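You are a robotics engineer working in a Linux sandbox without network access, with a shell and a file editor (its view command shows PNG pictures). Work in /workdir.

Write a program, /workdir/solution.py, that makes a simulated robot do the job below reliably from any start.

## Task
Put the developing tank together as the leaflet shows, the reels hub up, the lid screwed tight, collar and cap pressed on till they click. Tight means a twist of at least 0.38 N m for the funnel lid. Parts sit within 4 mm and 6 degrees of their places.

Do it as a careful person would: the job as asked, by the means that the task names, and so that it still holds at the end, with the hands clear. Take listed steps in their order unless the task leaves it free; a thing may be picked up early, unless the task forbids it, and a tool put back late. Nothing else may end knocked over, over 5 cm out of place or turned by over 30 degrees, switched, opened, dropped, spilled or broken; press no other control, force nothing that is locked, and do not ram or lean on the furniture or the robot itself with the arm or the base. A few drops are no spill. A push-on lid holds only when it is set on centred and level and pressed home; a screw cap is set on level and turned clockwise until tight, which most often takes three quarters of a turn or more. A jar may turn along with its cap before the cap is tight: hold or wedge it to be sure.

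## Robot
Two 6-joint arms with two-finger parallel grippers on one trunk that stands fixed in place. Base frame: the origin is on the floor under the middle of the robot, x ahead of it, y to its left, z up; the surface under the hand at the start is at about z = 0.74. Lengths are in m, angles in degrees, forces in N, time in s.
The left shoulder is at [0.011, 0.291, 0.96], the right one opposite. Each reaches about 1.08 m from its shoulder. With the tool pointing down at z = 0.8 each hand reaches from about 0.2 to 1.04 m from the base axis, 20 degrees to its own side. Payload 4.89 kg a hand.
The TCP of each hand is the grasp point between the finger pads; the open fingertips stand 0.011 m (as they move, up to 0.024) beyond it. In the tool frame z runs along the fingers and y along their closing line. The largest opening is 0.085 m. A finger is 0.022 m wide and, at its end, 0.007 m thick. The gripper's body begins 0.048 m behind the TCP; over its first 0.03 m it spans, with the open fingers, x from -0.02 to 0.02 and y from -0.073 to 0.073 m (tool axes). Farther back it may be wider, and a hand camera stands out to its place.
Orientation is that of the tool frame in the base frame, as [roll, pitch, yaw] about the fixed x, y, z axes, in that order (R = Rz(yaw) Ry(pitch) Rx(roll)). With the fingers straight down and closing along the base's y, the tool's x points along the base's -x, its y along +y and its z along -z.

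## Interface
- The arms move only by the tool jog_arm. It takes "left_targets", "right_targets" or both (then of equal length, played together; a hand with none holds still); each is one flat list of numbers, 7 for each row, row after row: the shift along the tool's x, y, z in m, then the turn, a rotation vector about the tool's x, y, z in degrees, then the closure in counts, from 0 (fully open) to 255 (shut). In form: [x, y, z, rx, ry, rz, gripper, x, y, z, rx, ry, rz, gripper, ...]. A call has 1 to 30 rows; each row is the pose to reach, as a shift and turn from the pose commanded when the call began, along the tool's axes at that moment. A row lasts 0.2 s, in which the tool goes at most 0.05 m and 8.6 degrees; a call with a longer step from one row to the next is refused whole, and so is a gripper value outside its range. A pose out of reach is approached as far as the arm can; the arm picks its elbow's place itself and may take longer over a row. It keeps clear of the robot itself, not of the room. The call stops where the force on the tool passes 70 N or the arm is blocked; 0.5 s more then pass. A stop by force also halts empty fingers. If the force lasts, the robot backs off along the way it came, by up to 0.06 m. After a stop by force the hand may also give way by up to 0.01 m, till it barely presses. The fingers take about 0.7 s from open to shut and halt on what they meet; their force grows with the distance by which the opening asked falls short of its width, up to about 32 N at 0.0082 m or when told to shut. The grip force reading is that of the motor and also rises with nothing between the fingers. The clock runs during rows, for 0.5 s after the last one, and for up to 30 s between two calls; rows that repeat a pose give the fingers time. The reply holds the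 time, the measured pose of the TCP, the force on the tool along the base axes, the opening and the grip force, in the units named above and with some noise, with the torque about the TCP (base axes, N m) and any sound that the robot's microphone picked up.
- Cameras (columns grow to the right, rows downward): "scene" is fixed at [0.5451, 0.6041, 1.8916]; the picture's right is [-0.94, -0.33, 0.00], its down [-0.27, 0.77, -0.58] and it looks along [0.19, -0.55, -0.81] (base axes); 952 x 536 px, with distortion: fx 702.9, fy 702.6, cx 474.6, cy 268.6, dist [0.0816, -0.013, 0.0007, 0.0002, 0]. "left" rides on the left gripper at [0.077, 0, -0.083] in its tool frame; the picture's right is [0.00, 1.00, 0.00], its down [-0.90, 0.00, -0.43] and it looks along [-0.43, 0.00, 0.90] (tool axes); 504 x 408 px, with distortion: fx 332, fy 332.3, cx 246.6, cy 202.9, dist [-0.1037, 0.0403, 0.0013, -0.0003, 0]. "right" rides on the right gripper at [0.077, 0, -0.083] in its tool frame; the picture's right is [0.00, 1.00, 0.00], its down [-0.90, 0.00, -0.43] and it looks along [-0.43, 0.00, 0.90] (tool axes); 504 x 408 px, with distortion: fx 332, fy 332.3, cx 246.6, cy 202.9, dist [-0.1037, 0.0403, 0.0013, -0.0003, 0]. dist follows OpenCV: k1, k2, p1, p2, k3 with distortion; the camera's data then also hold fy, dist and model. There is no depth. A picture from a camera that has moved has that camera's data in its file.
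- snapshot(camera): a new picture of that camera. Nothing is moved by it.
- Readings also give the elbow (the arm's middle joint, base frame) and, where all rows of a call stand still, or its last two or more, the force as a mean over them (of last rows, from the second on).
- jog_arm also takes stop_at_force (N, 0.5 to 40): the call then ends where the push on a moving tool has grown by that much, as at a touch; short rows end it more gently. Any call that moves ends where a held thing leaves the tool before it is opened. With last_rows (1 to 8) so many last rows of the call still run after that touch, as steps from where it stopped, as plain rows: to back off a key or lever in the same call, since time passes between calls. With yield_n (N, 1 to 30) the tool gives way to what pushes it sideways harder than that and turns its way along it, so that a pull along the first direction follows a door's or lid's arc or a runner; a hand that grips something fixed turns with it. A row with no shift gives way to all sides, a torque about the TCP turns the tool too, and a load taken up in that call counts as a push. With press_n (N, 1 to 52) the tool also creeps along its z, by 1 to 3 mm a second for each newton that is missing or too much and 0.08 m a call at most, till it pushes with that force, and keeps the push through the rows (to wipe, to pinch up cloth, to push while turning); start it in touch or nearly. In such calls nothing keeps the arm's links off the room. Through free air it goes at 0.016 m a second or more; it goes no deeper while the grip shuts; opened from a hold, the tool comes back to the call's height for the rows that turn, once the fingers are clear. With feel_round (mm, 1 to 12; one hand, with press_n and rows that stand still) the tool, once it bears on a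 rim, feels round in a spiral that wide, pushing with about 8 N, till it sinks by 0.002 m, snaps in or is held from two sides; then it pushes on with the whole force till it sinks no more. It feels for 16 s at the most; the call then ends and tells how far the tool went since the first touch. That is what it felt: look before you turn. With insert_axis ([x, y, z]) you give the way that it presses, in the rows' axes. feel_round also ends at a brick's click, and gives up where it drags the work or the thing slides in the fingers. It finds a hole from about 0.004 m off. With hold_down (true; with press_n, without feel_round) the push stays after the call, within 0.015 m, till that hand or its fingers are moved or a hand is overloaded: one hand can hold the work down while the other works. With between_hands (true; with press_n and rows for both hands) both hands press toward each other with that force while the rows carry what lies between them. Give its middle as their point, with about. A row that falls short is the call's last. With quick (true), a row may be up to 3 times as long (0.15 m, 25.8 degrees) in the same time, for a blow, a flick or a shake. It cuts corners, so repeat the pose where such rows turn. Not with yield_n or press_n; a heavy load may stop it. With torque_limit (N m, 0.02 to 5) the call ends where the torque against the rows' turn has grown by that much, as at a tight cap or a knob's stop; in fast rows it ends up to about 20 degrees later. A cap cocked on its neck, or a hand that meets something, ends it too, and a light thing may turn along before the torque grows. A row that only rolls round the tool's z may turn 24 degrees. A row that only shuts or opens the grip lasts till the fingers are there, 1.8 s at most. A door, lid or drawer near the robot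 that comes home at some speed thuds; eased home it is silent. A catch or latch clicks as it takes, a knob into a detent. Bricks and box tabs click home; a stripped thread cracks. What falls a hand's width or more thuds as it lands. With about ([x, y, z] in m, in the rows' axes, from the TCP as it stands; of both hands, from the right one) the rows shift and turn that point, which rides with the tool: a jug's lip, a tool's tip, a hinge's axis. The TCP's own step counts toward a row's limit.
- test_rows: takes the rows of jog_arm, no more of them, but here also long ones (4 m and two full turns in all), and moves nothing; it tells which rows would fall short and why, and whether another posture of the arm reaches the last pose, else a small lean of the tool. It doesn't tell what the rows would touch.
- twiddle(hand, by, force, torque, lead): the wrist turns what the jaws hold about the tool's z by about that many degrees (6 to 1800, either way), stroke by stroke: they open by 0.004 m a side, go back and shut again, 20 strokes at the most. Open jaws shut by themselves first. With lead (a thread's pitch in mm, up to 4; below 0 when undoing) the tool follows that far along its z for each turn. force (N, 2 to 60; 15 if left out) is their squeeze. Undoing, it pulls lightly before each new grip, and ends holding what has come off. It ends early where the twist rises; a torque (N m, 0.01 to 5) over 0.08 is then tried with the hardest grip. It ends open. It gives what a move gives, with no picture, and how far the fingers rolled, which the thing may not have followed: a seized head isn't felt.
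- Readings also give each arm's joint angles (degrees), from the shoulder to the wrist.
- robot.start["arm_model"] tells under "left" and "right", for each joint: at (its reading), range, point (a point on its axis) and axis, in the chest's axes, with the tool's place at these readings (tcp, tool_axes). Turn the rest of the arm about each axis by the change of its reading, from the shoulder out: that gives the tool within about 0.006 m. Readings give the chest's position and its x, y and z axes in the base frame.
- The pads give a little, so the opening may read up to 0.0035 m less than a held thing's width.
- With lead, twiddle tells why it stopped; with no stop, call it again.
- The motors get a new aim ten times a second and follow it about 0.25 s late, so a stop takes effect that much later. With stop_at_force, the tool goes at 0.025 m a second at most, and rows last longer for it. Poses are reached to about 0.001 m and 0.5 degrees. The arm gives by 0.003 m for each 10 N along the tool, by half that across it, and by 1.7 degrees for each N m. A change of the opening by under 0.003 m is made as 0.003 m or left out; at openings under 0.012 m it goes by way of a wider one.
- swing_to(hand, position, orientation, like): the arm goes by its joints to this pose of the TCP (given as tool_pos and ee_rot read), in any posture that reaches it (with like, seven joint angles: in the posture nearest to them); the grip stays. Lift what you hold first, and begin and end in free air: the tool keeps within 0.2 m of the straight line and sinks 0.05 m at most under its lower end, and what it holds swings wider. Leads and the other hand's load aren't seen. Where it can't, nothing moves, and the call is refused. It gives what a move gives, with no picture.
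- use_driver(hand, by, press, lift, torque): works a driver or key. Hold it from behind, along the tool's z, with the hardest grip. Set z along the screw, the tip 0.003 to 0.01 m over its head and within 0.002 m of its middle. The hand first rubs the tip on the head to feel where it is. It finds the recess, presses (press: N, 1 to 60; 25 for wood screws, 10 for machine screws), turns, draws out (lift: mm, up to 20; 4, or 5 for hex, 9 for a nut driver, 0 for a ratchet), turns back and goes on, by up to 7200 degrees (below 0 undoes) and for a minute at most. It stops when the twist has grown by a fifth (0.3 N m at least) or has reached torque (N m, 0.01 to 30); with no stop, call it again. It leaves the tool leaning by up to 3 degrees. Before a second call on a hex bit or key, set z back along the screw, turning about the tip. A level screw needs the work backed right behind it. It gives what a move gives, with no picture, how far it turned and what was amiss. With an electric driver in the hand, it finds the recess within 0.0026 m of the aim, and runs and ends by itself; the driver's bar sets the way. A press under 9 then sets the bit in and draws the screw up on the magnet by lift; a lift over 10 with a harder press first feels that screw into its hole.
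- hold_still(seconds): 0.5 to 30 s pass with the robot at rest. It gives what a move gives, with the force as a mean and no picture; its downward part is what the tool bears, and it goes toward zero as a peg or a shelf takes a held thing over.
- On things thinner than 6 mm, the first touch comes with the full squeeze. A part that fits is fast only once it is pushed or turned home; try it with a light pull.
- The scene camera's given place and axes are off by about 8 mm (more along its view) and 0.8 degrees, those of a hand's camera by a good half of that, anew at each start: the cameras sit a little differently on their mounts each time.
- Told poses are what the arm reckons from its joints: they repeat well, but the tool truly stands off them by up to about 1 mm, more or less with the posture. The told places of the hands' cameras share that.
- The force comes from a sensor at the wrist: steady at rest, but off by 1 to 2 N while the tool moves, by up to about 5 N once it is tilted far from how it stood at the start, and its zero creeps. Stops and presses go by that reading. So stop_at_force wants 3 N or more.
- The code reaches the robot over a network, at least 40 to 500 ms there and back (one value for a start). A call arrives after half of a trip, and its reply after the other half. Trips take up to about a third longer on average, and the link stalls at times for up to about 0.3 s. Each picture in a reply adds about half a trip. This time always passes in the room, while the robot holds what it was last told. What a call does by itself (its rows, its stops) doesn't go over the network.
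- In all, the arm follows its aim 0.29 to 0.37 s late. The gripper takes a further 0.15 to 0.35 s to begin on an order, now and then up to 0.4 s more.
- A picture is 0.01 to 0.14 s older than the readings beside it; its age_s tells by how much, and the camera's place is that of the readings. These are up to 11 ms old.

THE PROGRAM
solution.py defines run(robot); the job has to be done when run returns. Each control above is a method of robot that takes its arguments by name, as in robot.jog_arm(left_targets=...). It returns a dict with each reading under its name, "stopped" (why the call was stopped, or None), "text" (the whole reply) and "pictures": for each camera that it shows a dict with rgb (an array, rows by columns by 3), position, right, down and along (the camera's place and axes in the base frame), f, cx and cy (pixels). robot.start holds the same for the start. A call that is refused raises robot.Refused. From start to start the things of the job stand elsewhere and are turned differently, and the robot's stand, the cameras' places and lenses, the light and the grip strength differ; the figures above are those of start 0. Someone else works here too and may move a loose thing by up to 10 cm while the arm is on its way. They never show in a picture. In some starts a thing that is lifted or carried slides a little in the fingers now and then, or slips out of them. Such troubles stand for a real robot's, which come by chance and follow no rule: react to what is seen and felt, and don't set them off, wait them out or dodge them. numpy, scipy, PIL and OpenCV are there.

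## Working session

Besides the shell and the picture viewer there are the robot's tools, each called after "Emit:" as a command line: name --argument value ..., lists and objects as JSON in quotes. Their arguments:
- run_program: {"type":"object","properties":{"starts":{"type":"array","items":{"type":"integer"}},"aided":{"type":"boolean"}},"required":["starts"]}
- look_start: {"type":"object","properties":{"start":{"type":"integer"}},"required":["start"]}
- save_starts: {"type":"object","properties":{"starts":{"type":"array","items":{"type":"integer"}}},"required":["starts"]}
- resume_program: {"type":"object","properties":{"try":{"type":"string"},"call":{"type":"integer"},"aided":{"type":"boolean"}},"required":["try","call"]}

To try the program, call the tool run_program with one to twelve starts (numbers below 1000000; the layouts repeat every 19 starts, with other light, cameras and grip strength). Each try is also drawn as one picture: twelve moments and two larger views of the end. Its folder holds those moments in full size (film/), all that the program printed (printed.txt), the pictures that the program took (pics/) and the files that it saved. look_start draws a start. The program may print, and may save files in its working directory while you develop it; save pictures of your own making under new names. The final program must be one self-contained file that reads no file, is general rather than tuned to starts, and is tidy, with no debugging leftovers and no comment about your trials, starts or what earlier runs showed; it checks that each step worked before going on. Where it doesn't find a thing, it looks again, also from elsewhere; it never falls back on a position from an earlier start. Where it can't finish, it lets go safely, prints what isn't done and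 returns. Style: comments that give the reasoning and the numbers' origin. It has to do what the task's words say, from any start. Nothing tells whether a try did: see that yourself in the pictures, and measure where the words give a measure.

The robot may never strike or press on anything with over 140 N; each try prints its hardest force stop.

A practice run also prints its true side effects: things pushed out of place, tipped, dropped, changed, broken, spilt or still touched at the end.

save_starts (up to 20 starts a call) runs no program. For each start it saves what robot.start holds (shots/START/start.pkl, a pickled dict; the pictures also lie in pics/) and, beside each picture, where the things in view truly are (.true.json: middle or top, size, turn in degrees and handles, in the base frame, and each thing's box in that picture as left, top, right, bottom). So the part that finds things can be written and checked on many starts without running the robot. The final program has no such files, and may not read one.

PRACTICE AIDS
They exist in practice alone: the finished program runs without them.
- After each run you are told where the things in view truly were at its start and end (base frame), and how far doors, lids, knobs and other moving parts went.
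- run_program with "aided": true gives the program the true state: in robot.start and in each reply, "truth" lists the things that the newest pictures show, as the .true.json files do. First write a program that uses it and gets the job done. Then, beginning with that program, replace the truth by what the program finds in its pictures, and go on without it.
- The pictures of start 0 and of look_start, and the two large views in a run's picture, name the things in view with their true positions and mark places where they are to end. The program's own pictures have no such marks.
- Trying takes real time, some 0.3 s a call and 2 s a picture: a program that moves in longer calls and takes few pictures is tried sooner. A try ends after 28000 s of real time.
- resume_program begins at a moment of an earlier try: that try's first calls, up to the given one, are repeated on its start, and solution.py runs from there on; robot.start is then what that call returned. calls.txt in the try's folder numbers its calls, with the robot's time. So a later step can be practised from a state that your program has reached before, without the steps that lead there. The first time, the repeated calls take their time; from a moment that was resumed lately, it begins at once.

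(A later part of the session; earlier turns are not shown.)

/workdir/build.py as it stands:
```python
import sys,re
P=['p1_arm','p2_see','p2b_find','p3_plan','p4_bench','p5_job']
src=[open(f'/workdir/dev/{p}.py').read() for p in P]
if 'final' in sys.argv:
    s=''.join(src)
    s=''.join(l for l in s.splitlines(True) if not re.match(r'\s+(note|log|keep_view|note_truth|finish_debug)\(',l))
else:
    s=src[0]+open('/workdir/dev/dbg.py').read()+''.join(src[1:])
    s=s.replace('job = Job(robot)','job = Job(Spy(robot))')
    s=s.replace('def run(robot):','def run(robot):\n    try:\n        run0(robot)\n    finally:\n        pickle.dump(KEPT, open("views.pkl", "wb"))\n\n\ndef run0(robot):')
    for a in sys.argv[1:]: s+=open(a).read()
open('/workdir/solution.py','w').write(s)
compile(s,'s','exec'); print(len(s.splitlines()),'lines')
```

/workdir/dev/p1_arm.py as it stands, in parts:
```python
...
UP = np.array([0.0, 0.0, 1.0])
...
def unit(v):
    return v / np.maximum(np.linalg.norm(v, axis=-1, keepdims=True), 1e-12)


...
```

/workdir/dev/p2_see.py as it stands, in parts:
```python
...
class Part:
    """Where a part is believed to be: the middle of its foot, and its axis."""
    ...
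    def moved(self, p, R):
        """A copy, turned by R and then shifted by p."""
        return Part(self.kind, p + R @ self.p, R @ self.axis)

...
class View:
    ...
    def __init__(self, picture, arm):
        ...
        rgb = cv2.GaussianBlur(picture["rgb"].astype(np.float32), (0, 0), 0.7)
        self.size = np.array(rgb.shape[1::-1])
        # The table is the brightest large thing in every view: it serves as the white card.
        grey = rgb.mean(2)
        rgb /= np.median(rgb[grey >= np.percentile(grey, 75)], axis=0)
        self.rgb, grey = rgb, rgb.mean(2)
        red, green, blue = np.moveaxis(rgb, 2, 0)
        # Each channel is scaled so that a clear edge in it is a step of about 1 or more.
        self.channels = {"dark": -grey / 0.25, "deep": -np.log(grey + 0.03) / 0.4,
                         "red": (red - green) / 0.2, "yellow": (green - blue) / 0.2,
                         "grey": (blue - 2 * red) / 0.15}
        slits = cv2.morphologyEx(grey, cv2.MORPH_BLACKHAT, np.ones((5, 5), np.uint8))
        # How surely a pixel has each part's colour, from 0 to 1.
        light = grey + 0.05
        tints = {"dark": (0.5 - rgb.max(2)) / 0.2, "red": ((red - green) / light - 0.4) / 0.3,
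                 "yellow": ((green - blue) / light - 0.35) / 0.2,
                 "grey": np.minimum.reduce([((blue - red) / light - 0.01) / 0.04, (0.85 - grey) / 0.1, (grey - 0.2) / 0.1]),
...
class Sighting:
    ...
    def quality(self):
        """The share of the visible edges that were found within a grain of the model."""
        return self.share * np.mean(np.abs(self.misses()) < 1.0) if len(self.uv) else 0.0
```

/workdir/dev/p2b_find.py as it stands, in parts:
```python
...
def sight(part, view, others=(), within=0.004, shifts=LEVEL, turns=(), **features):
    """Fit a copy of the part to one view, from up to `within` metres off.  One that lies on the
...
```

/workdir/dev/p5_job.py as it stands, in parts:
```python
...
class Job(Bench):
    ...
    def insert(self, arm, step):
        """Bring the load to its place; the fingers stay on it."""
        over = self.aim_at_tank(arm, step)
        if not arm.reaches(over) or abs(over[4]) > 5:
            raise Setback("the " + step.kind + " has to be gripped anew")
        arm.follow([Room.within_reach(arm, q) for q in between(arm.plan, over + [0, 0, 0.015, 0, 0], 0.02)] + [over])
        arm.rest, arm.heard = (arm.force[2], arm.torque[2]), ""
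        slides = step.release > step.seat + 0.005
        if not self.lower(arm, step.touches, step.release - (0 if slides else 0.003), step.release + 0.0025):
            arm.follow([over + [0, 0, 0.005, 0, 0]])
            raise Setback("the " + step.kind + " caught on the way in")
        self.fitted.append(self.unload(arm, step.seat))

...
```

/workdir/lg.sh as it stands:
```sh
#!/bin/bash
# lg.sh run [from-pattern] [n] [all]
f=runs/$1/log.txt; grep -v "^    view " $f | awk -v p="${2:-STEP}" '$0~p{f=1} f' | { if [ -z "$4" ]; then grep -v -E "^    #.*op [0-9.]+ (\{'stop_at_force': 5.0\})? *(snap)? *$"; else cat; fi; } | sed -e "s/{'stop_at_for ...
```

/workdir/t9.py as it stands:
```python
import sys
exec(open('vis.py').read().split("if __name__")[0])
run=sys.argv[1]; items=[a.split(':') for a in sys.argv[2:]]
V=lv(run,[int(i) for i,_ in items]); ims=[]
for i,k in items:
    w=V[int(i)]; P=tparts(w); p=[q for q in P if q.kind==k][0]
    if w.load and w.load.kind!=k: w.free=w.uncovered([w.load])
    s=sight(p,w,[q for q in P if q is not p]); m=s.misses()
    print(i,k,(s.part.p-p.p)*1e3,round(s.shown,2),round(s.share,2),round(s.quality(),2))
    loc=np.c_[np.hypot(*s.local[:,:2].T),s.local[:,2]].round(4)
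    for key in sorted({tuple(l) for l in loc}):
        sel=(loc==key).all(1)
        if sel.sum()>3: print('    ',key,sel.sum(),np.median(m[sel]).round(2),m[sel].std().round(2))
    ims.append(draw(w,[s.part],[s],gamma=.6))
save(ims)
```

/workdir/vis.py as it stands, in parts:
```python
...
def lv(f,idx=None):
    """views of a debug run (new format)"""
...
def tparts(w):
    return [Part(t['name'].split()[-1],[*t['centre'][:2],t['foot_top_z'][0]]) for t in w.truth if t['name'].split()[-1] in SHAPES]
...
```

```bash
cd /workdir; sed -i 's/^if __name__==.__main__.:$/if __name__=="__main__" and "vis.py" in __import__("sys").argv[0]:/' vis.py; (python3 t6.py | cut -c1-230) & cat > t10.py <<'E'
import sys,glob
from vis import *
def fit(w,held,slide,tilt=True):
    return sight(held.moved(-slide*UP,np.eye(3)),w,(),0.001,[UP],[w.tool_R[:,1]] if tilt and held.kind!='rod' else [])
for run in sys.argv[1:]:
    raw_=pickle.load(open(f'runs/{run}/views.pkl','rb')); V=lv(run); base=None
    for i,w in enumerate(V):
        if w.load is None: base=None; continue
        if base is None:
            g=V[i-1]; T=[t for t in tparts(g) if t.kind==w.load.kind]; t=min(T,key=lambda t:np.linalg.norm(t.p-g.tool_p)); t=sight(t,g).part
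            own=lambda p,v:p.moved(-v.tool_R.T@v.tool_p,v.tool_R.T)
            base=own(t,g); f0=own(fit(g,t,0).part,g)
        held=base.moved(w.tool_p,w.tool_R); sl=np.arange(0,.021,.002); F=[fit(w,held,s) for s in sl]
        s=F[np.argmax([f.quality()-5*x for f,x in zip(F,sl)])]; n=own(s.part,w)
        now=Part(n.kind,n.p+base.p-f0.p,unit(n.axis+base.axis-f0.axis)).moved(w.tool_p,w.tool_R)
        t=min([t for t in w.truth if t['name'].split()[-1]==n.kind],key=lambda t:np.linalg.norm(t['centre']-now.p))
        c=now.p+now.axis*(now.shape.height+.002)/2
        print(run,i,n.kind,'d',((n.p-f0.p)*1e3).round(1),'tilt',np.degrees(n.axis-f0.axis)[0].round(1),'q',round(s.quality(),2),[int(f.quality()*10) for f in F],'err',((c-t['centre'])*1e3).round(1),t['tilt'])
E
python3 t10.py 015_start0 015_start8 016_start1 016_start16 016_start8 > v/o.txt; wait; cat v/o.txt
```

```text
0 8 15s lid 0.4,0.4 n6 w1.9 | ree 0.3,0.3 n7 w2.6 | ree 0.3,-0.2 n6 w2.1 | col 0.5,0.4 n5 w1.7 | tan -0.6,-0.0 n4 w1.1 | col 0.4,0.2 n5 w1.8 | cap 0.0,-0.1 n7 w2.6 | rod 0.2,0.1 n8 w3.5
11 8 14s lid -0.0,0.3 n8 w3.1 | ree 0.4,0.1 n4 w0.5 | ree -0.3,-0.1 n1 w0.1 | col 0.2,0.2 n7 w1.9 | tan 0.3,-0.6 n6 w1.5 | col -0.3,0.5 n5 w1.4 | cap 0.3,0.4 n8 w3.4 | rod 0.3,0.7 n6 w2.0
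[array([  0.71,  -0.29,   0.35,   0.42,   3.37, -12.42]), array([ 0.57,  0.05, -0.22,  1.12, -4.2 ,  5.24])]
12 8 11s lid -0.4,-0.6 n6 w2.5 | ree -0.2,0.2 n6 w2.3 | ree 0.2,0.2 n3 w1.1 | col -0.7,-0.3 n6 w2.3 | tan 0.1,0.1 n5 w1.2 | col 0.2,0.2 n6 w2.4 | cap -0.5,-0.3 n8 w3.8 | rod -0.7,-0.4 n2 w0.4
15 8 14s lid 0.0,0.4 n6 w2.5 | ree -0.3,0.2 n5 w1.9 | ree -0.2,-0.8 n4 w0.9 | col -0.0,-0.2 n3 w1.3 | tan -0.6,-0.4 n5 w1.0 | col 0.9,-0.6 n2 w0.6 | cap -0.0,0.0 n7 w3.0 | rod -0.1,0.6 n7 w2.7
17 8 12s lid 0.3,0.3 n8 w3.1 | ree 0.2,0.1 n7 w2.5 | ree 0.2,-0.4 n7 w1.8 | col -0.3,-0.7 n4 w1.5 | tan 0.7,-0.4 n5 w0.8 | col 0.2,0.2 n6 w2.1 | cap 0.2,-0.5 n8 w3.8 | rod 0.7,0.4 n7 w2.5
18 8 13s lid -0.7,1.2 n7 w3.1 | ree 0.8,-0.3 n5 w1.6 | ree 1.4,-1.7 n4 w1.3 | col -0.5,0.8 n7 w2.4 | tan 0.6,-1.1 n5 w1.6 | col -0.2,-1.0 n6 w1.6 | cap -0.6,0.2 n7 w2.8 | rod -0.1,1.3 n6 w1.8
3 8 12s lid 0.3,0.5 n4 w1.5 | ree 0.3,0.2 n7 w1.9 | ree -0.2,-0.5 n4 w0.7 | col -0.5,-0.1 n4 w1.2 | tan -0.2,0.0 n6 w1.2 | col -0.0,0.3 n7 w2.1 | cap 0.5,-0.3 n5 w2.2 | rod 0.3,-0.1 n3 w1.3
4 8 13s lid -0.6,-0.0 n7 w2.7 | ree -0.5,-1.0 n7 w2.5 | ree -0.7,-1.5 n5 w1.9 | col -0.6,-0.8 n7 w2.6 | tan -0.3,-0.4 n5 w1.4 | col -0.1,-0.9 n4 w1.5 | cap -0.3,-0.0 n3 w1.5 | rod -0.2,0.5 n8 w3.0
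5 8 12s lid -0.4,0.6 n7 w3.1 | ree -0.1,-0.5 n3 w1.1 | ree -0.0,-0.6 n3 w0.7 | col 0.4,0.3 n8 w3.1 | tan -0.4,0.4 n4 w1.1 | col -0.1,0.9 n6 w2.1 | cap -0.1,0.6 n7 w3.0 | rod -0.2,0.5 n3 w1.5
6 8 13s lid -0.3,-0.2 n6 w2.4 | ree 0.0,0.2 n8 w2.5 | ree -0.2,-0.4 n5 w1.8 | col -0.0,0.1 n8 w3.1 | tan 0.3,0.1 n5 w0.9 | col 0.2,-0.1 n7 w3.0 | cap -0.4,0.4 n4 w1.8 | rod 0.0,0.6 n4 w1.5
8 8 12s lid 0.3,0.7 n8 w3.1 | ree 0.8,0.8 n8 w2.3 | ree 0.0,-0.0 n3 w1.0 | col 1.0,0.6 n6 w1.9 | tan 0.9,0.4 n4 w1.2 | col 0.9,0.9 n6 w2.1 | cap 0.7,0.5 n7 w3.0 | rod 0.3,-0.3 n7 w2.8
[array([-0.4 ,  0.25,  0.24, -2.85, -1.22,  3.73]), array([ 0.33, -0.39, -0.  , -2.25,  3.27, -1.84])]
9 8 10s lid -0.5,-0.3 n8 w3.2 | ree -0.6,-0.9 n3 w0.8 | ree -1.1,-0.0 n2 w0.6 | col -0.9,-1.0 n4 w1.4 | tan -0.4,-0.4 n6 w1.3 | col 0.0,0.3 n7 w1.5 | cap -0.0,-0.2 n6 w2.6 | rod -0.8,-0.3 n8 w3.0
015_start0 14 column d [-6.2 -0.  -0.3] tilt 2.7 q 0.32 [2, 3, 2, 1, 0, 0, 1, 0, 0, 0, 0] err [ 4.7 -1.5  0.9] 2
015_start0 18 reel d [-0. -0.  0.] tilt 0.0 q 0.86 [8, 8, 8, 1, 6, 1, 1, 1, 1, 1, 1] err [ 0.2 -0.2 -0.1] 0
015_start0 24 reel d [-0.1  0.   0.1] tilt 0.2 q 0.85 [8, 8, 8, 1, 6, 1, 1, 1, 1, 1, 1] err [ 0.1 -0.1  0.8] 0
015_start0 28 collar d [-0.3 -0.   0.1] tilt 1.3 q 0.97 [9, 9, 9, 9, 9, 1, 0, 0, 0, 0, 0] err [ 0.5 -0.7  1.1] 0
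015_start0 34 lid d [-0.2  0.   6.7] tilt 0.3 q 0.82 [2, 8, 8, 8, 8, 8, 7, 8, 7, 7, 7] err [-0.5 -0.2  0.5] 0
015_start0 35 lid d [-0.2 -0.   6.7] tilt 0.3 q 0.79 [7, 7, 7, 7, 7, 7, 7, 7, 7, 7, 7] err [-0.1 -0.   1.2] 0
015_start0 36 lid d [-0.3 -0.   6.7] tilt 0.4 q 0.83 [1, 8, 8, 8, 8, 8, 8, 8, 8, 8, 8] err [-0.2  0.6  1. ] 0
015_start0 37 lid d [-0.2 -0.   6.7] tilt 0.2 q 0.77 [2, 7, 7, 7, 7, 7, 7, 7, 7, 7, 7] err [ 0.3 -0.   2. ] 0
015_start0 38 lid d [-0.2 -0.   7.1] tilt 0.3 q 0.78 [2, 7, 7, 7, 7, 7, 7, 7, 7, 7, 7] err [-0.5  0.2  1. ] 0
015_start0 39 lid d [-0.2  0.   7.1] tilt 0.3 q 0.76 [7, 7, 7, 7, 7, 7, 7, 7, 7, 7, 6] err [-0.8  0.2  0.6] 0
015_start0 40 lid d [-0.2 -0.   7.1] tilt 0.3 q 0.77 [2, 7, 7, 7, 7, 7, 7, 7, 7, 7, 7] err [-0.3  0.8  1. ] 0
015_start0 41 lid d [-0.3 -0.   7.1] tilt 0.5 q 0.84 [1, 8, 8, 8, 8, 8, 8, 8, 8, 8, 8] err [-0.8  0.4  0.9] 0
015_start8 12 column d [-9.1  0.  -1.5] tilt 4.0 q 0.25 [2, 1, 1, 1, 0, 0, 0, 0, 0, 0, 1] err [ 5.2 -1.4  0.4] 1
015_start8 16 reel d [-0.1  0.   0.1] tilt 0.1 q 0.84 [8, 8, 8, 2, 1, 1, 1, 1, 1, 1, 1] err [0.7 2.4 0.5] 0
015_start8 20 reel d [-0.2 -0.   0.1] tilt 0.2 q 0.78 [7, 7, 7, 5, 1, 1, 1, 1, 1, 1, 1] err [ 1.6  1.6 -0.1] 0
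015_start8 24 collar d [-0.2  0.   0.2] tilt 0.8 q 0.99 [9, 9, 9, 10, 10, 0, 0, 0, 0, 0, 0] err [0.5 0.5 1.4] 0
015_start8 28 lid d [ 0.   0.  -0.1] tilt -0.0 q 0.86 [8, 8, 8, 8, 8, 8, 8, 8, 7, 5, 5] err [ 0.2 -0.5  1.6] 0
016_start1 16 column d [-0.5  0.   1.9] tilt 0.2 q 0.74 [7, 6, 7, 6, 6, 4, 3, 3, 3, 2, 2] err [ 0.7  0.4 -2.9] 1
016_start1 20 reel d [-0.2 -0.   0.1] tilt 0.2 q 0.86 [8, 8, 8, 1, 1, 1, 1, 1, 1, 1, 1] err [0.6 0.9 0.9] 0
016_start1 26 reel d [-0.1 -0.   0.1] tilt 0.2 q 0.86 [8, 8, 8, 1, 1, 1, 1, 1, 1, 1, 1] err [0.3 0.7 0.6] 1
016_start1 32 collar d [-0.3  0.   0.1] tilt 1.2 q 0.97 [9, 9, 9, 10, 9, 2, 0, 0, 0, 0, 0] err [0.3 0.6 1.1] 0
016_start1 38 lid d [0.3 0.  0.3] tilt -0.4 q 0.81 [8, 8, 8, 7, 7, 7, 7, 7, 3, 3, 3] err [ 0.1 -0.2  0.2] 0
016_start1 42 rod d [-0.  -0.  -0.2] tilt 0.0 q 0.91 [9, 9, 9, 8, 5, 3, 3, 1, 1, 1, 0] err [0.5 0.1 0.1] 0
016_start1 43 rod d [-0. -0. -0.] tilt 0.0 q 0.95 [9, 9, 9, 9, 9, 3, 3, 2, 2, 1, 1] err [0.8 0.2 0.6] 0
016_start1 44 rod d [-0.  -0.  -0.1] tilt 0.0 q 0.95 [9, 9, 9, 9, 9, 3, 3, 2, 2, 2, 1] err [ 0.3 -0.2  0.9] 1
016_start1 45 rod d [0.  0.  0.1] tilt 0.0 q 0.95 [9, 9, 9, 9, 9, 3, 3, 2, 3, 1, 2] err [ 0.3 -0.4  0. ] 1
016_start1 46 rod d [-0.  -0.   0.1] tilt -0.0 q 0.96 [9, 9, 9, 9, 9, 3, 3, 2, 2, 1, 2] err [ 0.1 -0.4  0.2] 1
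016_start1 47 rod d [-0.  -0.   0.2] tilt -0.0 q 0.94 [9, 9, 9, 9, 9, 3, 3, 2, 2, 2, 1] err [0.3 0.3 0.7] 1
016_start16 14 column d [-0.6 -0.   1.8] tilt 0.2 q 0.81 [7, 7, 8, 6, 4, 4, 3, 2, 2, 6, 5] err [ 0.6 -0.2 -1.3] 0
016_start16 15 column d [-0.1  0.  -0. ] tilt 0.1 q 0.77 [7, 7, 7, 6, 4, 4, 3, 4, 3, 6, 5] err [ 0.4 -0.5 -0.3] 0
016_start16 16 column d [-1.5  0.   5.2] tilt 0.7 q 0.79 [4, 7, 7, 7, 7, 7, 6, 5, 3, 3, 3] err [ 0.  -0.   0.2] 0
016_start16 17 column d [-2.  0.  7.] tilt 0.9 q 0.78 [7, 7, 7, 7, 8, 7, 4, 4, 3, 3, 3] err [-0.1 -0.2 -1.9] 1
016_start16 18 column d [-1.9 -0.   7.1] tilt 0.8 q 0.8 [7, 7, 7, 7, 7, 7, 6, 4, 4, 4, 4] err [ 0.1 -0.1 -1.8] 0
016_start16 19 column d [-1.9  0.   7. ] tilt 0.8 q 0.78 [7, 7, 7, 7, 7, 6, 6, 4, 4, 3, 3] err [ 0.3 -0.2 -2. ] 1
016_start16 23 reel d [-0.1 -0.   0.1] tilt 0.1 q 0.87 [8, 8, 8, 1, 1, 2, 2, 2, 2, 1, 1] err [-0.4 -0.2  0.7] 0
016_start8 12 column d [ 0.4 -0.  -1.8] tilt -0.2 q 0.77 [7, 6, 6, 6, 5, 3, 3, 2, 2, 3, 2] err [0.5 0.3 0.8] 1
016_start8 16 reel d [-0.1  0.   0. ] tilt 0.1 q 0.83 [8, 8, 8, 6, 1, 1, 1, 1, 1, 1, 1] err [ 0.4  1.2 -0.1] 0
016_start8 20 reel d [-0.1 -0.   0.1] tilt 0.1 q 0.82 [8, 8, 8, 6, 2, 1, 1, 1, 1, 1, 1] err [ 1.2  0.7 -0.3] 0
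016_start8 24 collar d [-0.2 -0.   0.2] tilt 0.8 q 0.98 [9, 9, 9, 10, 10, 0, 0, 0, 0, 0, 0] err [0.6 0.7 1.2] 0
016_start8 30 lid d [ 0.  0. -0.] tilt -0.0 q 0.87 [8, 8, 8, 8, 8, 8, 8, 8, 8, 4, 4] err [ 1.5 -1.   1.3] 0
016_start8 34 rod d [ 0.   0.  -0.2] tilt 0.0 q 0.97 [9, 9, 9, 9, 9, 9, 4, 3, 2, 2, 1] err [0.5 0.3 0.5] 0
```

```bash
cd /workdir; sed -i 's|"deep": -np.log(grey + 0.03) / 0.4,|"deep": -np.log(grey + 0.05) / 0.26,|' dev/p2_see.py; sed -i 's|step.release - (0 if slides else 0.003), step.release + 0.0025)|step.release - (0 if slides else 0.004), step.release + (0.006 if step.kind == "column" else 0.003))|' dev/p5_job.py; python3 build.py
```

```text
1334 lines
```

Emit:
run_program --starts '[0,1,2,3,4,5,6,7,8,16]' --aided true

```text
start 0: the program ran to its end; ended at 101 s after 45 calls; force stops 0; side effects: none; picture: runs/017_start0/film.png
truly, at the start (base frame, m): developing tank middle [0.739, -0.211, 0.813], turned 2.0 degrees; centre column middle [0.999, -0.111, 0.807], turned -41.0 degrees; film reel middle [0.832, -0.001, 0.767], turned -129.0 degrees; film reel middle [0.791, 0.171, 0.767], turned 11.0 degrees; stirring rod middle [0.885, -0.162, 0.773], turned 125.0 degrees; reel collar middle [0.715, 0.027, 0.746], turned 151.0 degrees; funnel lid middle [0.973, -0.274, 0.762], turned 17.0 degrees; tank cap middle [0.695, -0.064, 0.748], turned -34.0 degrees; rod holder middle [0.77, -0.39, 0.755], turned -90.0 degrees
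truly, at the end (base frame, m): developing tank middle [0.739, -0.211, 0.813], turned 2.0 degrees; centre column middle [0.853, -0.359, 0.76], turned 39.0 degrees; film reel middle [0.832, -0.001, 0.767], turned -129.0 degrees; film reel middle [0.791, 0.171, 0.767], turned 11.0 degrees; stirring rod middle [0.885, -0.162, 0.773], turned 125.0 degrees; reel collar middle [0.715, 0.027, 0.746], turned 151.0 degrees; funnel lid middle [0.973, -0.274, 0.762], turned 17.0 degrees; tank cap middle [0.695, -0.064, 0.748], turned -34.0 degrees; rod holder middle [0.77, -0.39, 0.755], turned -90.0 degrees
Trying again: the column slipped out of the fingers
Not finished: the column is out of reach

start 1: the program ran to its end; ended at 394 s after 184 calls; force stops 0; side effects: none; picture: runs/017_start1/film.png
truly, at the start (base frame, m): developing tank middle [0.838, -0.061, 0.813], turned -96.0 degrees; centre column middle [0.955, -0.181, 0.807], turned -33.0 degrees; film reel middle [0.84, 0.274, 0.767], turned 119.0 degrees; film reel middle [0.772, 0.123, 0.767], turned 178.0 degrees; stirring rod middle [0.806, -0.199, 0.773], turned 69.0 degrees; reel collar middle [0.899, 0.066, 0.746], turned -171.0 degrees; funnel lid middle [0.875, -0.359, 0.762], turned -4.0 degrees; tank cap middle [0.663, -0.101, 0.748], turned 129.0 degrees
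truly, at the end (base frame, m): developing tank middle [0.694, -0.225, 0.813], turned -94.0 degrees; reel collar middle [0.695, -0.225, 0.863], turned -166.0 degrees; funnel lid middle [0.694, -0.225, 0.894], turned -96.0 degrees; tank cap middle [0.694, -0.225, 0.912], turned 134.0 degrees; rod holder middle [0.77, -0.39, 0.755], turned -90.0 degrees
The tank is put together.

start 2: the program ran to its end; ended at 519 s after 261 calls; force stops 0; side effects: none; picture: runs/017_start2/film.png
truly, at the start (base frame, m): developing tank middle [0.893, 0.176, 0.813], turned 6.0 degrees; centre column middle [0.884, 0.335, 0.807], turned -52.0 degrees; film reel middle [0.7, 0.443, 0.767], turned 41.0 degrees; film reel middle [0.726, 0.231, 0.767], turned 110.0 degrees; stirring rod middle [0.899, -0.15, 0.773], turned -4.0 degrees; reel collar middle [1.011, 0.411, 0.746], turned 102.0 degrees; funnel lid middle [0.791, 0.03, 0.762], turned 78.0 degrees; tank cap middle [0.685, -0.216, 0.748], turned -178.0 degrees; rod holder middle [0.77, -0.19, 0.755], turned -90.0 degrees
truly, at the end (base frame, m): developing tank middle [0.855, 0.445, 0.813], turned 14.0 degrees; funnel lid middle [0.855, 0.445, 0.894], turned -4.0 degrees; tank cap middle [0.855, 0.445, 0.912], turned -173.0 degrees
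Trying again: the column slipped out of the fingers
Trying again: the rod slipped out of the fingers
Trying again: the rod wasn't gripped well
Trying again: the rod wasn't gripped well
Trying again: the rod wasn't gripped well
Trying again: the rod slipped out of the fingers
Trying again: the rod wasn't gripped well
The tank is put together.

start 3: the program ran to its end; ended at 349 s after 175 calls; force stops 0; side effects: none; picture: runs/017_start3/film.png
truly, at the start (base frame, m): developing tank middle [0.796, -0.108, 0.813], turned 82.0 degrees; centre column middle [0.943, -0.044, 0.807], turned 136.0 degrees; film reel middle [0.905, 0.332, 0.767], turned 106.0 degrees; film reel middle [0.878, 0.107, 0.767], turned 171.0 degrees; stirring rod middle [0.665, -0.312, 0.773], turned -98.0 degrees; reel collar middle [0.749, -0.282, 0.746], turned 41.0 degrees; funnel lid middle [0.911, -0.359, 0.762], turned -26.0 degrees; tank cap middle [0.672, -0.046, 0.748], turned 175.0 degrees; rod holder middle [0.77, -0.39, 0.755], turned -90.0 degrees
truly, at the end (base frame, m): developing tank middle [0.799, -0.108, 0.813], turned 87.0 degrees; film reel middle [0.801, -0.108, 0.829], turned 110.0 degrees; funnel lid middle [0.799, -0.108, 0.894], turned -102.0 degrees; tank cap middle [0.799, -0.108, 0.912], turned 173.0 degrees; rod holder middle [0.77, -0.39, 0.755], turned -90.0 degrees
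The tank is put together.

start 4: the program ran to its end; ended at 412 s after 205 calls; force stops 0; side effects: none; picture: runs/017_start4/film.png
truly, at the start (base frame, m): developing tank middle [0.81, -0.008, 0.813], turned -13.0 degrees; centre column middle [0.741, 0.339, 0.807], turned -42.0 degrees; film reel middle [0.797, 0.214, 0.767], turned 92.0 degrees; film reel middle [0.974, 0.151, 0.767], turned 20.0 degrees; stirring rod middle [0.708, -0.171, 0.773], turned 61.0 degrees; reel collar middle [0.943, -0.029, 0.746], turned 120.0 degrees; funnel lid middle [0.895, -0.222, 0.762], turned 17.0 degrees; tank cap middle [0.91, -0.434, 0.748], turned 95.0 degrees; rod holder middle [0.82, -0.34, 0.755], turned -90.0 degrees
truly, at the end (base frame, m): developing tank middle [0.896, 0.342, 0.813], turned -14.0 degrees; funnel lid middle [0.896, 0.342, 0.894], turned -79.0 degrees; tank cap middle [0.896, 0.342, 0.912], turned 99.0 degrees
Trying again: the tank wasn't where it had been
The tank is put together.

start 5: the program ran to its end; ended at 403 s after 168 calls; force stops 0; side effects: none; picture: runs/017_start5/film.png
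truly, at the start (base frame, m): developing tank middle [0.765, 0.022, 0.813], turned -169.0 degrees; centre column middle [0.971, -0.128, 0.807], turned -175.0 degrees; film reel middle [0.906, 0.343, 0.767], turned 57.0 degrees; film reel middle [0.687, 0.276, 0.767], turned 11.0 degrees; stirring rod middle [0.945, -0.401, 0.773], turned 32.0 degrees; reel collar middle [0.984, 0.02, 0.746], turned 136.0 degrees; funnel lid middle [0.803, -0.163, 0.762], turned -60.0 degrees; tank cap middle [0.675, -0.186, 0.748], turned 165.0 degrees; rod holder middle [0.77, -0.39, 0.755], turned -90.0 degrees
truly, at the end (base frame, m): developing tank middle [0.767, 0.023, 0.813], turned -166.0 degrees; centre column middle [0.768, 0.022, 0.811], turned -179.0 degrees; film reel middle [0.768, 0.022, 0.829], turned 52.0 degrees; film reel middle [0.767, 0.022, 0.775], turned 6.0 degrees; reel collar middle [0.768, 0.022, 0.863], turned 59.0 degrees; funnel lid middle [0.767, 0.023, 0.894], turned -130.0 degrees; tank cap middle [0.767, 0.023, 0.912], turned 158.0 degrees; rod holder middle [0.77, -0.39, 0.755], turned -90.0 degrees
Trying again: the lid wasn't where it had been
The tank is put together.

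start 6: the program ran to its end; ended at 409 s after 172 calls; force stops 0; side effects: none; picture: runs/017_start6/film.png
truly, at the start (base frame, m): developing tank middle [0.733, -0.117, 0.813], turned 173.0 degrees; centre column middle [0.891, 0.158, 0.807], turned 56.0 degrees; film reel middle [0.952, -0.059, 0.767], turned -112.0 degrees; film reel middle [0.867, 0.316, 0.767], turned 64.0 degrees; stirring rod middle [0.661, -0.337, 0.773], turned 3.0 degrees; reel collar middle [0.738, 0.134, 0.746], turned 46.0 degrees; funnel lid middle [0.888, -0.265, 0.762], turned 9.0 degrees; tank cap middle [0.694, -0.237, 0.748], turned 83.0 degrees
truly, at the end (base frame, m): developing tank middle [0.737, -0.117, 0.813], turned 174.0 degrees; centre column middle [0.738, -0.116, 0.811], turned 56.0 degrees; film reel middle [0.738, -0.116, 0.829], turned -112.0 degrees; film reel middle [0.738, -0.116, 0.775], turned 78.0 degrees; reel collar middle [0.738, -0.116, 0.863], turned 45.0 degrees; funnel lid middle [0.737, -0.117, 0.894], turned -71.0 degrees; tank cap middle [0.737, -0.117, 0.912], turned 82.0 degrees
Trying again: the reel slipped out of the fingers
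The tank is put together.

start 7: the program ran to its end; ended at 400 s after 179 calls; force stops 0; side effects: none; picture: runs/017_start7/film.png
truly, at the start (base frame, m): developing tank middle [0.679, -0.053, 0.813], turned -73.0 degrees; centre column middle [0.889, -0.056, 0.807], turned -77.0 degrees; film reel middle [0.86, 0.196, 0.767], turned 106.0 degrees; film reel middle [0.729, 0.305, 0.767], turned -19.0 degrees; stirring rod middle [0.784, -0.217, 0.773], turned -66.0 degrees; reel collar middle [0.911, 0.351, 0.746], turned -97.0 degrees; funnel lid middle [0.92, -0.258, 0.762], turned -66.0 degrees; tank cap middle [0.859, 0.063, 0.748], turned 16.0 degrees; rod holder middle [0.776, -0.257, 0.755], turned -93.0 degrees
truly, at the end (base frame, m): developing tank middle [0.682, -0.051, 0.813], turned -70.0 degrees; funnel lid middle [0.682, -0.051, 0.894], turned -141.0 degrees; tank cap middle [0.682, -0.051, 0.912], turned 19.0 degrees
Trying again: the collar wasn't where it had been
Trying again: the rod wasn't where it had been
The tank is put together.

start 8: the program ran to its end; ended at 335 s after 152 calls; force stops 0; side effects: none; picture: runs/017_start8/film.png
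truly, at the start (base frame, m): developing tank middle [0.709, -0.057, 0.813], turned -87.0 degrees; centre column middle [0.912, 0.2, 0.807], turned 88.0 degrees; film reel middle [0.859, 0.402, 0.767], turned -164.0 degrees; film reel middle [0.871, 0.075, 0.767], turned 89.0 degrees; stirring rod middle [0.824, -0.223, 0.773], turned -169.0 degrees; reel collar middle [0.803, 0.297, 0.746], turned -38.0 degrees; funnel lid middle [0.912, -0.124, 0.762], turned 15.0 degrees; tank cap middle [0.665, 0.133, 0.748], turned -72.0 degrees; rod holder middle [0.77, -0.29, 0.755], turned -90.0 degrees
truly, at the end (base frame, m): developing tank middle [0.711, -0.058, 0.813], turned -86.0 degrees; centre column middle [0.713, -0.058, 0.811], turned 93.0 degrees; film reel middle [0.713, -0.057, 0.829], turned -158.0 degrees; film reel middle [0.713, -0.057, 0.775], turned 94.0 degrees; stirring rod middle [0.712, -0.056, 0.878], turned -169.0 degrees; reel collar middle [0.713, -0.058, 0.863], turned -32.0 degrees; funnel lid middle [0.711, -0.058, 0.894], turned -64.0 degrees; tank cap middle [0.711, -0.058, 0.912], turned -68.0 degrees
Trying again: the lid wasn't where it had been
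The tank is put together.

start 16: the program ran to its end; ended at 365 s after 175 calls; force stops 0; side effects: none; picture: runs/017_start16/film.png
truly, at the start (base frame, m): developing tank middle [0.87, -0.011, 0.813], turned 11.0 degrees; centre column middle [0.669, 0.103, 0.807], turned 113.0 degrees; film reel middle [0.962, 0.3, 0.767], turned 108.0 degrees; film reel middle [0.701, 0.305, 0.767], turned -6.0 degrees; stirring rod middle [0.733, -0.101, 0.773], turned 164.0 degrees; reel collar middle [0.694, 0.014, 0.746], turned -7.0 degrees; funnel lid middle [0.908, -0.191, 0.762], turned -91.0 degrees; tank cap middle [0.762, 0.195, 0.748], turned -51.0 degrees; rod holder middle [0.77, -0.29, 0.755], turned -90.0 degrees
truly, at the end (base frame, m): developing tank middle [0.84, 0.371, 0.813], turned 16.0 degrees; funnel lid middle [0.84, 0.371, 0.894], turned 161.0 degrees; tank cap middle [0.84, 0.371, 0.912], turned -44.0 degrees
Trying again: the collar wasn't where it had been
Trying again: the lid slipped out of the fingers
The tank is put together.
```

```bash
cd /workdir; for s in 0 2 6 16; do echo "== $s"; grep -v "^    view" runs/017_start$s/log.txt | grep -B2 -A7 -E "SETBACK.*(slipped|gripped)" | sed -e 's/  */ /g' -e 's/ F \[.*\] op/ op/' | cut -c1-150 | grep -v "^--" | head -75; done
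```

```text
== 0
 #40 r 0.8360 -0.1076 0.8929 -0.3 0.2 op 0.0244 
 #41 r 0.7872 -0.2906 1.0616 6.2 -0.0 op 0.0 row 10 (right hand): the held thing left the tool thud
SETBACK the column slipped out of the fingers
 #42 r 0.7874 -0.2908 1.0615 6.2 -0.0 op 0.0853 thud
 #43 r 0.7871 -0.2909 1.0594 6.2 -0.0 op 0.0853 thud
 MOVED column [0.853, -0.359, 0.76] tilt 97 from [0.836, -0.107, 0.807]
refound column [ 3.75 -42.67 27.8 ] [ 0.92 -0.38 -0.12] ERR [-0.55 0.28 0.07] tilt 97
 #45 r 0.5496 -0.5502 1.0995 0.2 0.3 op 0.0853 thud
== 2
spot tank [-0.75 1.47 0. ] 1.0 0.98 ERR [-1.24 0.76 -0.35] tilt 0
 #44 l 0.8386 0.4360 1.0507 -47.4 0.1 op 0.0 row 4 (left hand): the held thing left the tool thud
SETBACK the column slipped out of the fingers
 #45 l 0.8391 0.4367 1.0507 -47.4 0.0 op 0.0851 thud
 #46 l 0.8385 0.4355 1.0600 -47.4 0.1 op 0.0851 thud
 MOVED column [0.927, 0.256, 0.76] tilt 97 from [0.884, 0.334, 0.807]
refound column [ 117. -118.86 27.8 ] [-0.44 -0.89 -0.12] ERR [-0.42 1.84 0.07] tilt 97
relay column left -116.44143107704753 -45 52 [0.91 0.28]
 #48 l 0.8786 0.1620 0.8076 -116.3 -44.9 op 0.05 thud
spot column [0.45 0.32 0. ] 0.93 0.82 ERR [0.26 2.04 0.07] tilt 97
 #173 l 0.7752 -0.0733 0.8362 0.1 -0.1 op 0.0189 
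 #174 l 0.8497 0.2246 1.0341 -2.0 -0.2 op 0.0 row 15 (left hand): the held thing left the tool thud
SETBACK the rod slipped out of the fingers
 #175 l 0.8496 0.2249 1.0339 -2.0 -0.1 op 0.0851 thud
 #176 l 0.8497 0.2250 1.0601 -2.0 -0.1 op 0.0851 thud
 MOVED rod [0.835, 0.203, 0.749] tilt 85 from [0.774, -0.074, 0.773]
refound rod [-19.93 -52.1 5.4 ] [0.18 0.98 0.09] ERR [ 0.06 2.03 -0.62] tilt 85
relay rod left 79.4166876822612 -30 55 [0.82 0.17]
 #178 l 0.8455 0.2632 0.8156 79.3 -30.0 op 0.0451 thud
spot rod [-0.57 -0.98 0. ] 1.0 0.6 ERR [-0.41 1.04 -0.62] tilt 85
 #183 l 0.8407 0.2354 0.7700 79.5 -30.0 op 0.0448 thud
 #184 l 0.8452 0.2612 0.8150 79.4 -30.0 op 0.0448 thud
SETBACK the rod wasn't gripped well
relay rod left 79.23641752076665 -30 55 [0.82 0.17]
 #185 l 0.8457 0.2623 0.8159 79.5 -30.0 op 0.0448 thud
spot rod [-0.14 -0.27 0. ] 1.0 0.59 ERR [-0.56 0.77 -0.62] tilt 85
 #187 l 0.8400 0.2353 0.7696 79.5 -30.0 op 0.0448 {'stop_at_force': 5.0} thud
 #188 l 0.8399 0.2353 0.7691 79.5 -30.0 op 0.0189 thud
gripped rod 0.0189 [ 0.51 -0.79 0. ] 0.7 0.36 ERR [-1.01 0.14 0.38] tilt 85
 #190 l 0.8399 0.2353 0.7692 79.5 -30.0 op 0.0455 thud
 #191 l 0.8449 0.2611 0.8150 79.1 -29.8 op 0.0455 thud
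SETBACK the rod wasn't gripped well
relay rod left 79.62623457704913 -30 55 [0.82 0.17]
 #192 l 0.8455 0.2615 0.8159 79.5 -29.9 op 0.0455 thud
spot rod [ 0.39 -0.32 0. ] 1.0 0.6 ERR [-1. 0.6 -0.62] tilt 85
 #194 l 0.8390 0.2350 0.7695 79.5 -29.9 op 0.0455 {'stop_at_force': 5.0} thud
 #195 l 0.8390 0.2350 0.7694 79.5 -29.9 op 0.0192 thud
gripped rod 0.0192 [ 0.65 -0.76 0. ] 0.71 0.32 ERR [-1.65 1.05 0.38] tilt 85
 #197 l 0.8390 0.2350 0.7694 79.5 -29.9 op 0.0448 thud
 #198 l 0.8446 0.2611 0.8160 79.5 -29.9 op 0.0448 thud
SETBACK the rod wasn't gripped well
relay rod left 80.56012034917315 -30 55 [0.82 0.17]
 #199 l 0.8436 0.2615 0.8159 80.5 -29.9 op 0.0448 thud
spot rod [ 0.01 -0.04 0. ] 1.0 0.64 ERR [-0.41 0.78 -0.62] tilt 85
 #201 l 0.8374 0.2351 0.7697 80.5 -29.9 op 0.0448 {'stop_at_force': 5.0} thud
 #202 l 0.8374 0.2355 0.7695 80.5 -30.3 op 0.0192 thud
gripped rod 0.0192 [-0.45 -0.73 0. ] 0.67 0.49 ERR [-0.5 0. -0.62] tilt 86
bias [-0.2 -0. 0.34] [0. 0. 0.]
 #204 l 0.8373 0.2354 0.7893 80.5 -30.3 op 0.0192 thud
 #205 l 0.8358 0.2312 0.8880 80.3 -25.8 op 0.0 row 5 (left hand): the held thing left the tool thud
SETBACK the rod slipped out of the fingers
 #206 l 0.8359 0.2309 0.8880 80.2 -25.7 op 0.0847 thud
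 #207 l 0.8263 0.1685 1.0601 80.3 -25.1 op 0.0847 thud
refound rod [-3.44 7.67 5.4 ] [0.28 0.95 0.09] ERR [-0.66 1.44 -0.62] tilt 85
relay rod left 73.50364285199421 -30 55 [0.82 0.18]
 #209 l 0.8493 0.2634 0.8160 73.5 -30.0 op 0.0448 thud
spot rod [ 0.51 -0.59 0. ] 1.0 0.58 ERR [-0.33 0.9 -0.62] tilt 85
 #211 l 0.8411 0.2373 0.7696 73.5 -29.9 op 0.0448 {'stop_at_force': 5.0} thud
 #214 l 0.8411 0.2375 0.7696 73.5 -29.9 op 0.0448 thud
 #215 l 0.8491 0.2628 0.8156 73.5 -29.9 op 0.0448 thud
SETBACK the rod wasn't gripped well
relay rod left 73.85157963714664 -30 55 [0.82 0.18]
 #216 l 0.8490 0.2629 0.8155 73.5 -29.9 op 0.0448 thud
spot rod [ 0.69 -0.22 0. ] 1.0 0.67 ERR [-1.04 1.07 -0.62] tilt 85
 #218 l 0.8405 0.2381 0.7699 73.9 -29.9 op 0.0448 {'stop_at_force': 5.0} thud
 #219 l 0.8404 0.2380 0.7699 74.0 -30.1 op 0.0192 thud
gripped rod 0.0192 [-0.68 -0.32 0. ] 0.7 0.47 ERR [-0.05 0.57 0.38] tilt 85
bias [-0.21 0. 0.36] [ 0. -0. 0.]
== 6
 #56 l 0.8678 0.3164 0.8281 -0.0 0.1 op 0.0333 
 #57 l 0.8581 0.2781 0.9959 0.1 -0.0 op 0.0 row 7 (left hand): the held thing left the tool thud
SETBACK the reel slipped out of the fingers
 #58 l 0.8578 0.2779 0.9963 0.1 -0.0 op 0.0853 thud
 #59 l 0.8568 0.2779 1.0602 0.1 -0.0 op 0.0853 thud
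 MOVED reel [0.877, 0.325, 0.767] tilt 0 from [0.867, 0.316, 0.767]
refound reel [20.49 47.82 0. ] [0. 0. 1.] ERR [0.69 1.27 0.5 ] tilt 0
 #61 l 0.8781 0.3260 0.8527 0.1 -0.0 op 0.0605 thud
spot reel [ 0.51 -0.4 0. ] 1.0 0.9 ERR [1.21 0.87 0.5 ] tilt 0
 #63 l 0.8781 0.3259 0.8076 0.1 -0.0 op 0.0605 {'stop_at_force': 5.0} thud
== 16
 #115 r 0.9085 -0.1912 0.7998 -0.0 -0.0 op 0.0479 
 #116 r 0.8126 -0.0128 0.8129 -0.0 -0.0 op 0.0 row 10 (right hand): the held thing left the tool 
SETBACK the lid slipped out of the fingers
 #117 r 0.8127 -0.0130 0.8127 -0.0 -0.0 op 0.0851 
 #118 r 0.8018 -0.0182 1.0601 -0.0 -0.0 op 0.0851 
 MOVED lid [0.823, -0.034, 0.762] tilt 0 from [0.908, -0.191, 0.762]
refound lid [ 10.69 -21.73 0. ] [0. 0. 1.] ERR [-0.25 0.12 0.85] tilt 0
 #120 r 0.5497 -0.5502 1.1013 -0.0 0.1 op 0.0851 
 #121 l 0.8247 -0.0339 0.8419 0.3 0.1 op 0.0745 snap
spot lid [-0.01 0.68 0. ] 1.0 0.93 ERR [-0.25 0.8 0.85] tilt 0
```

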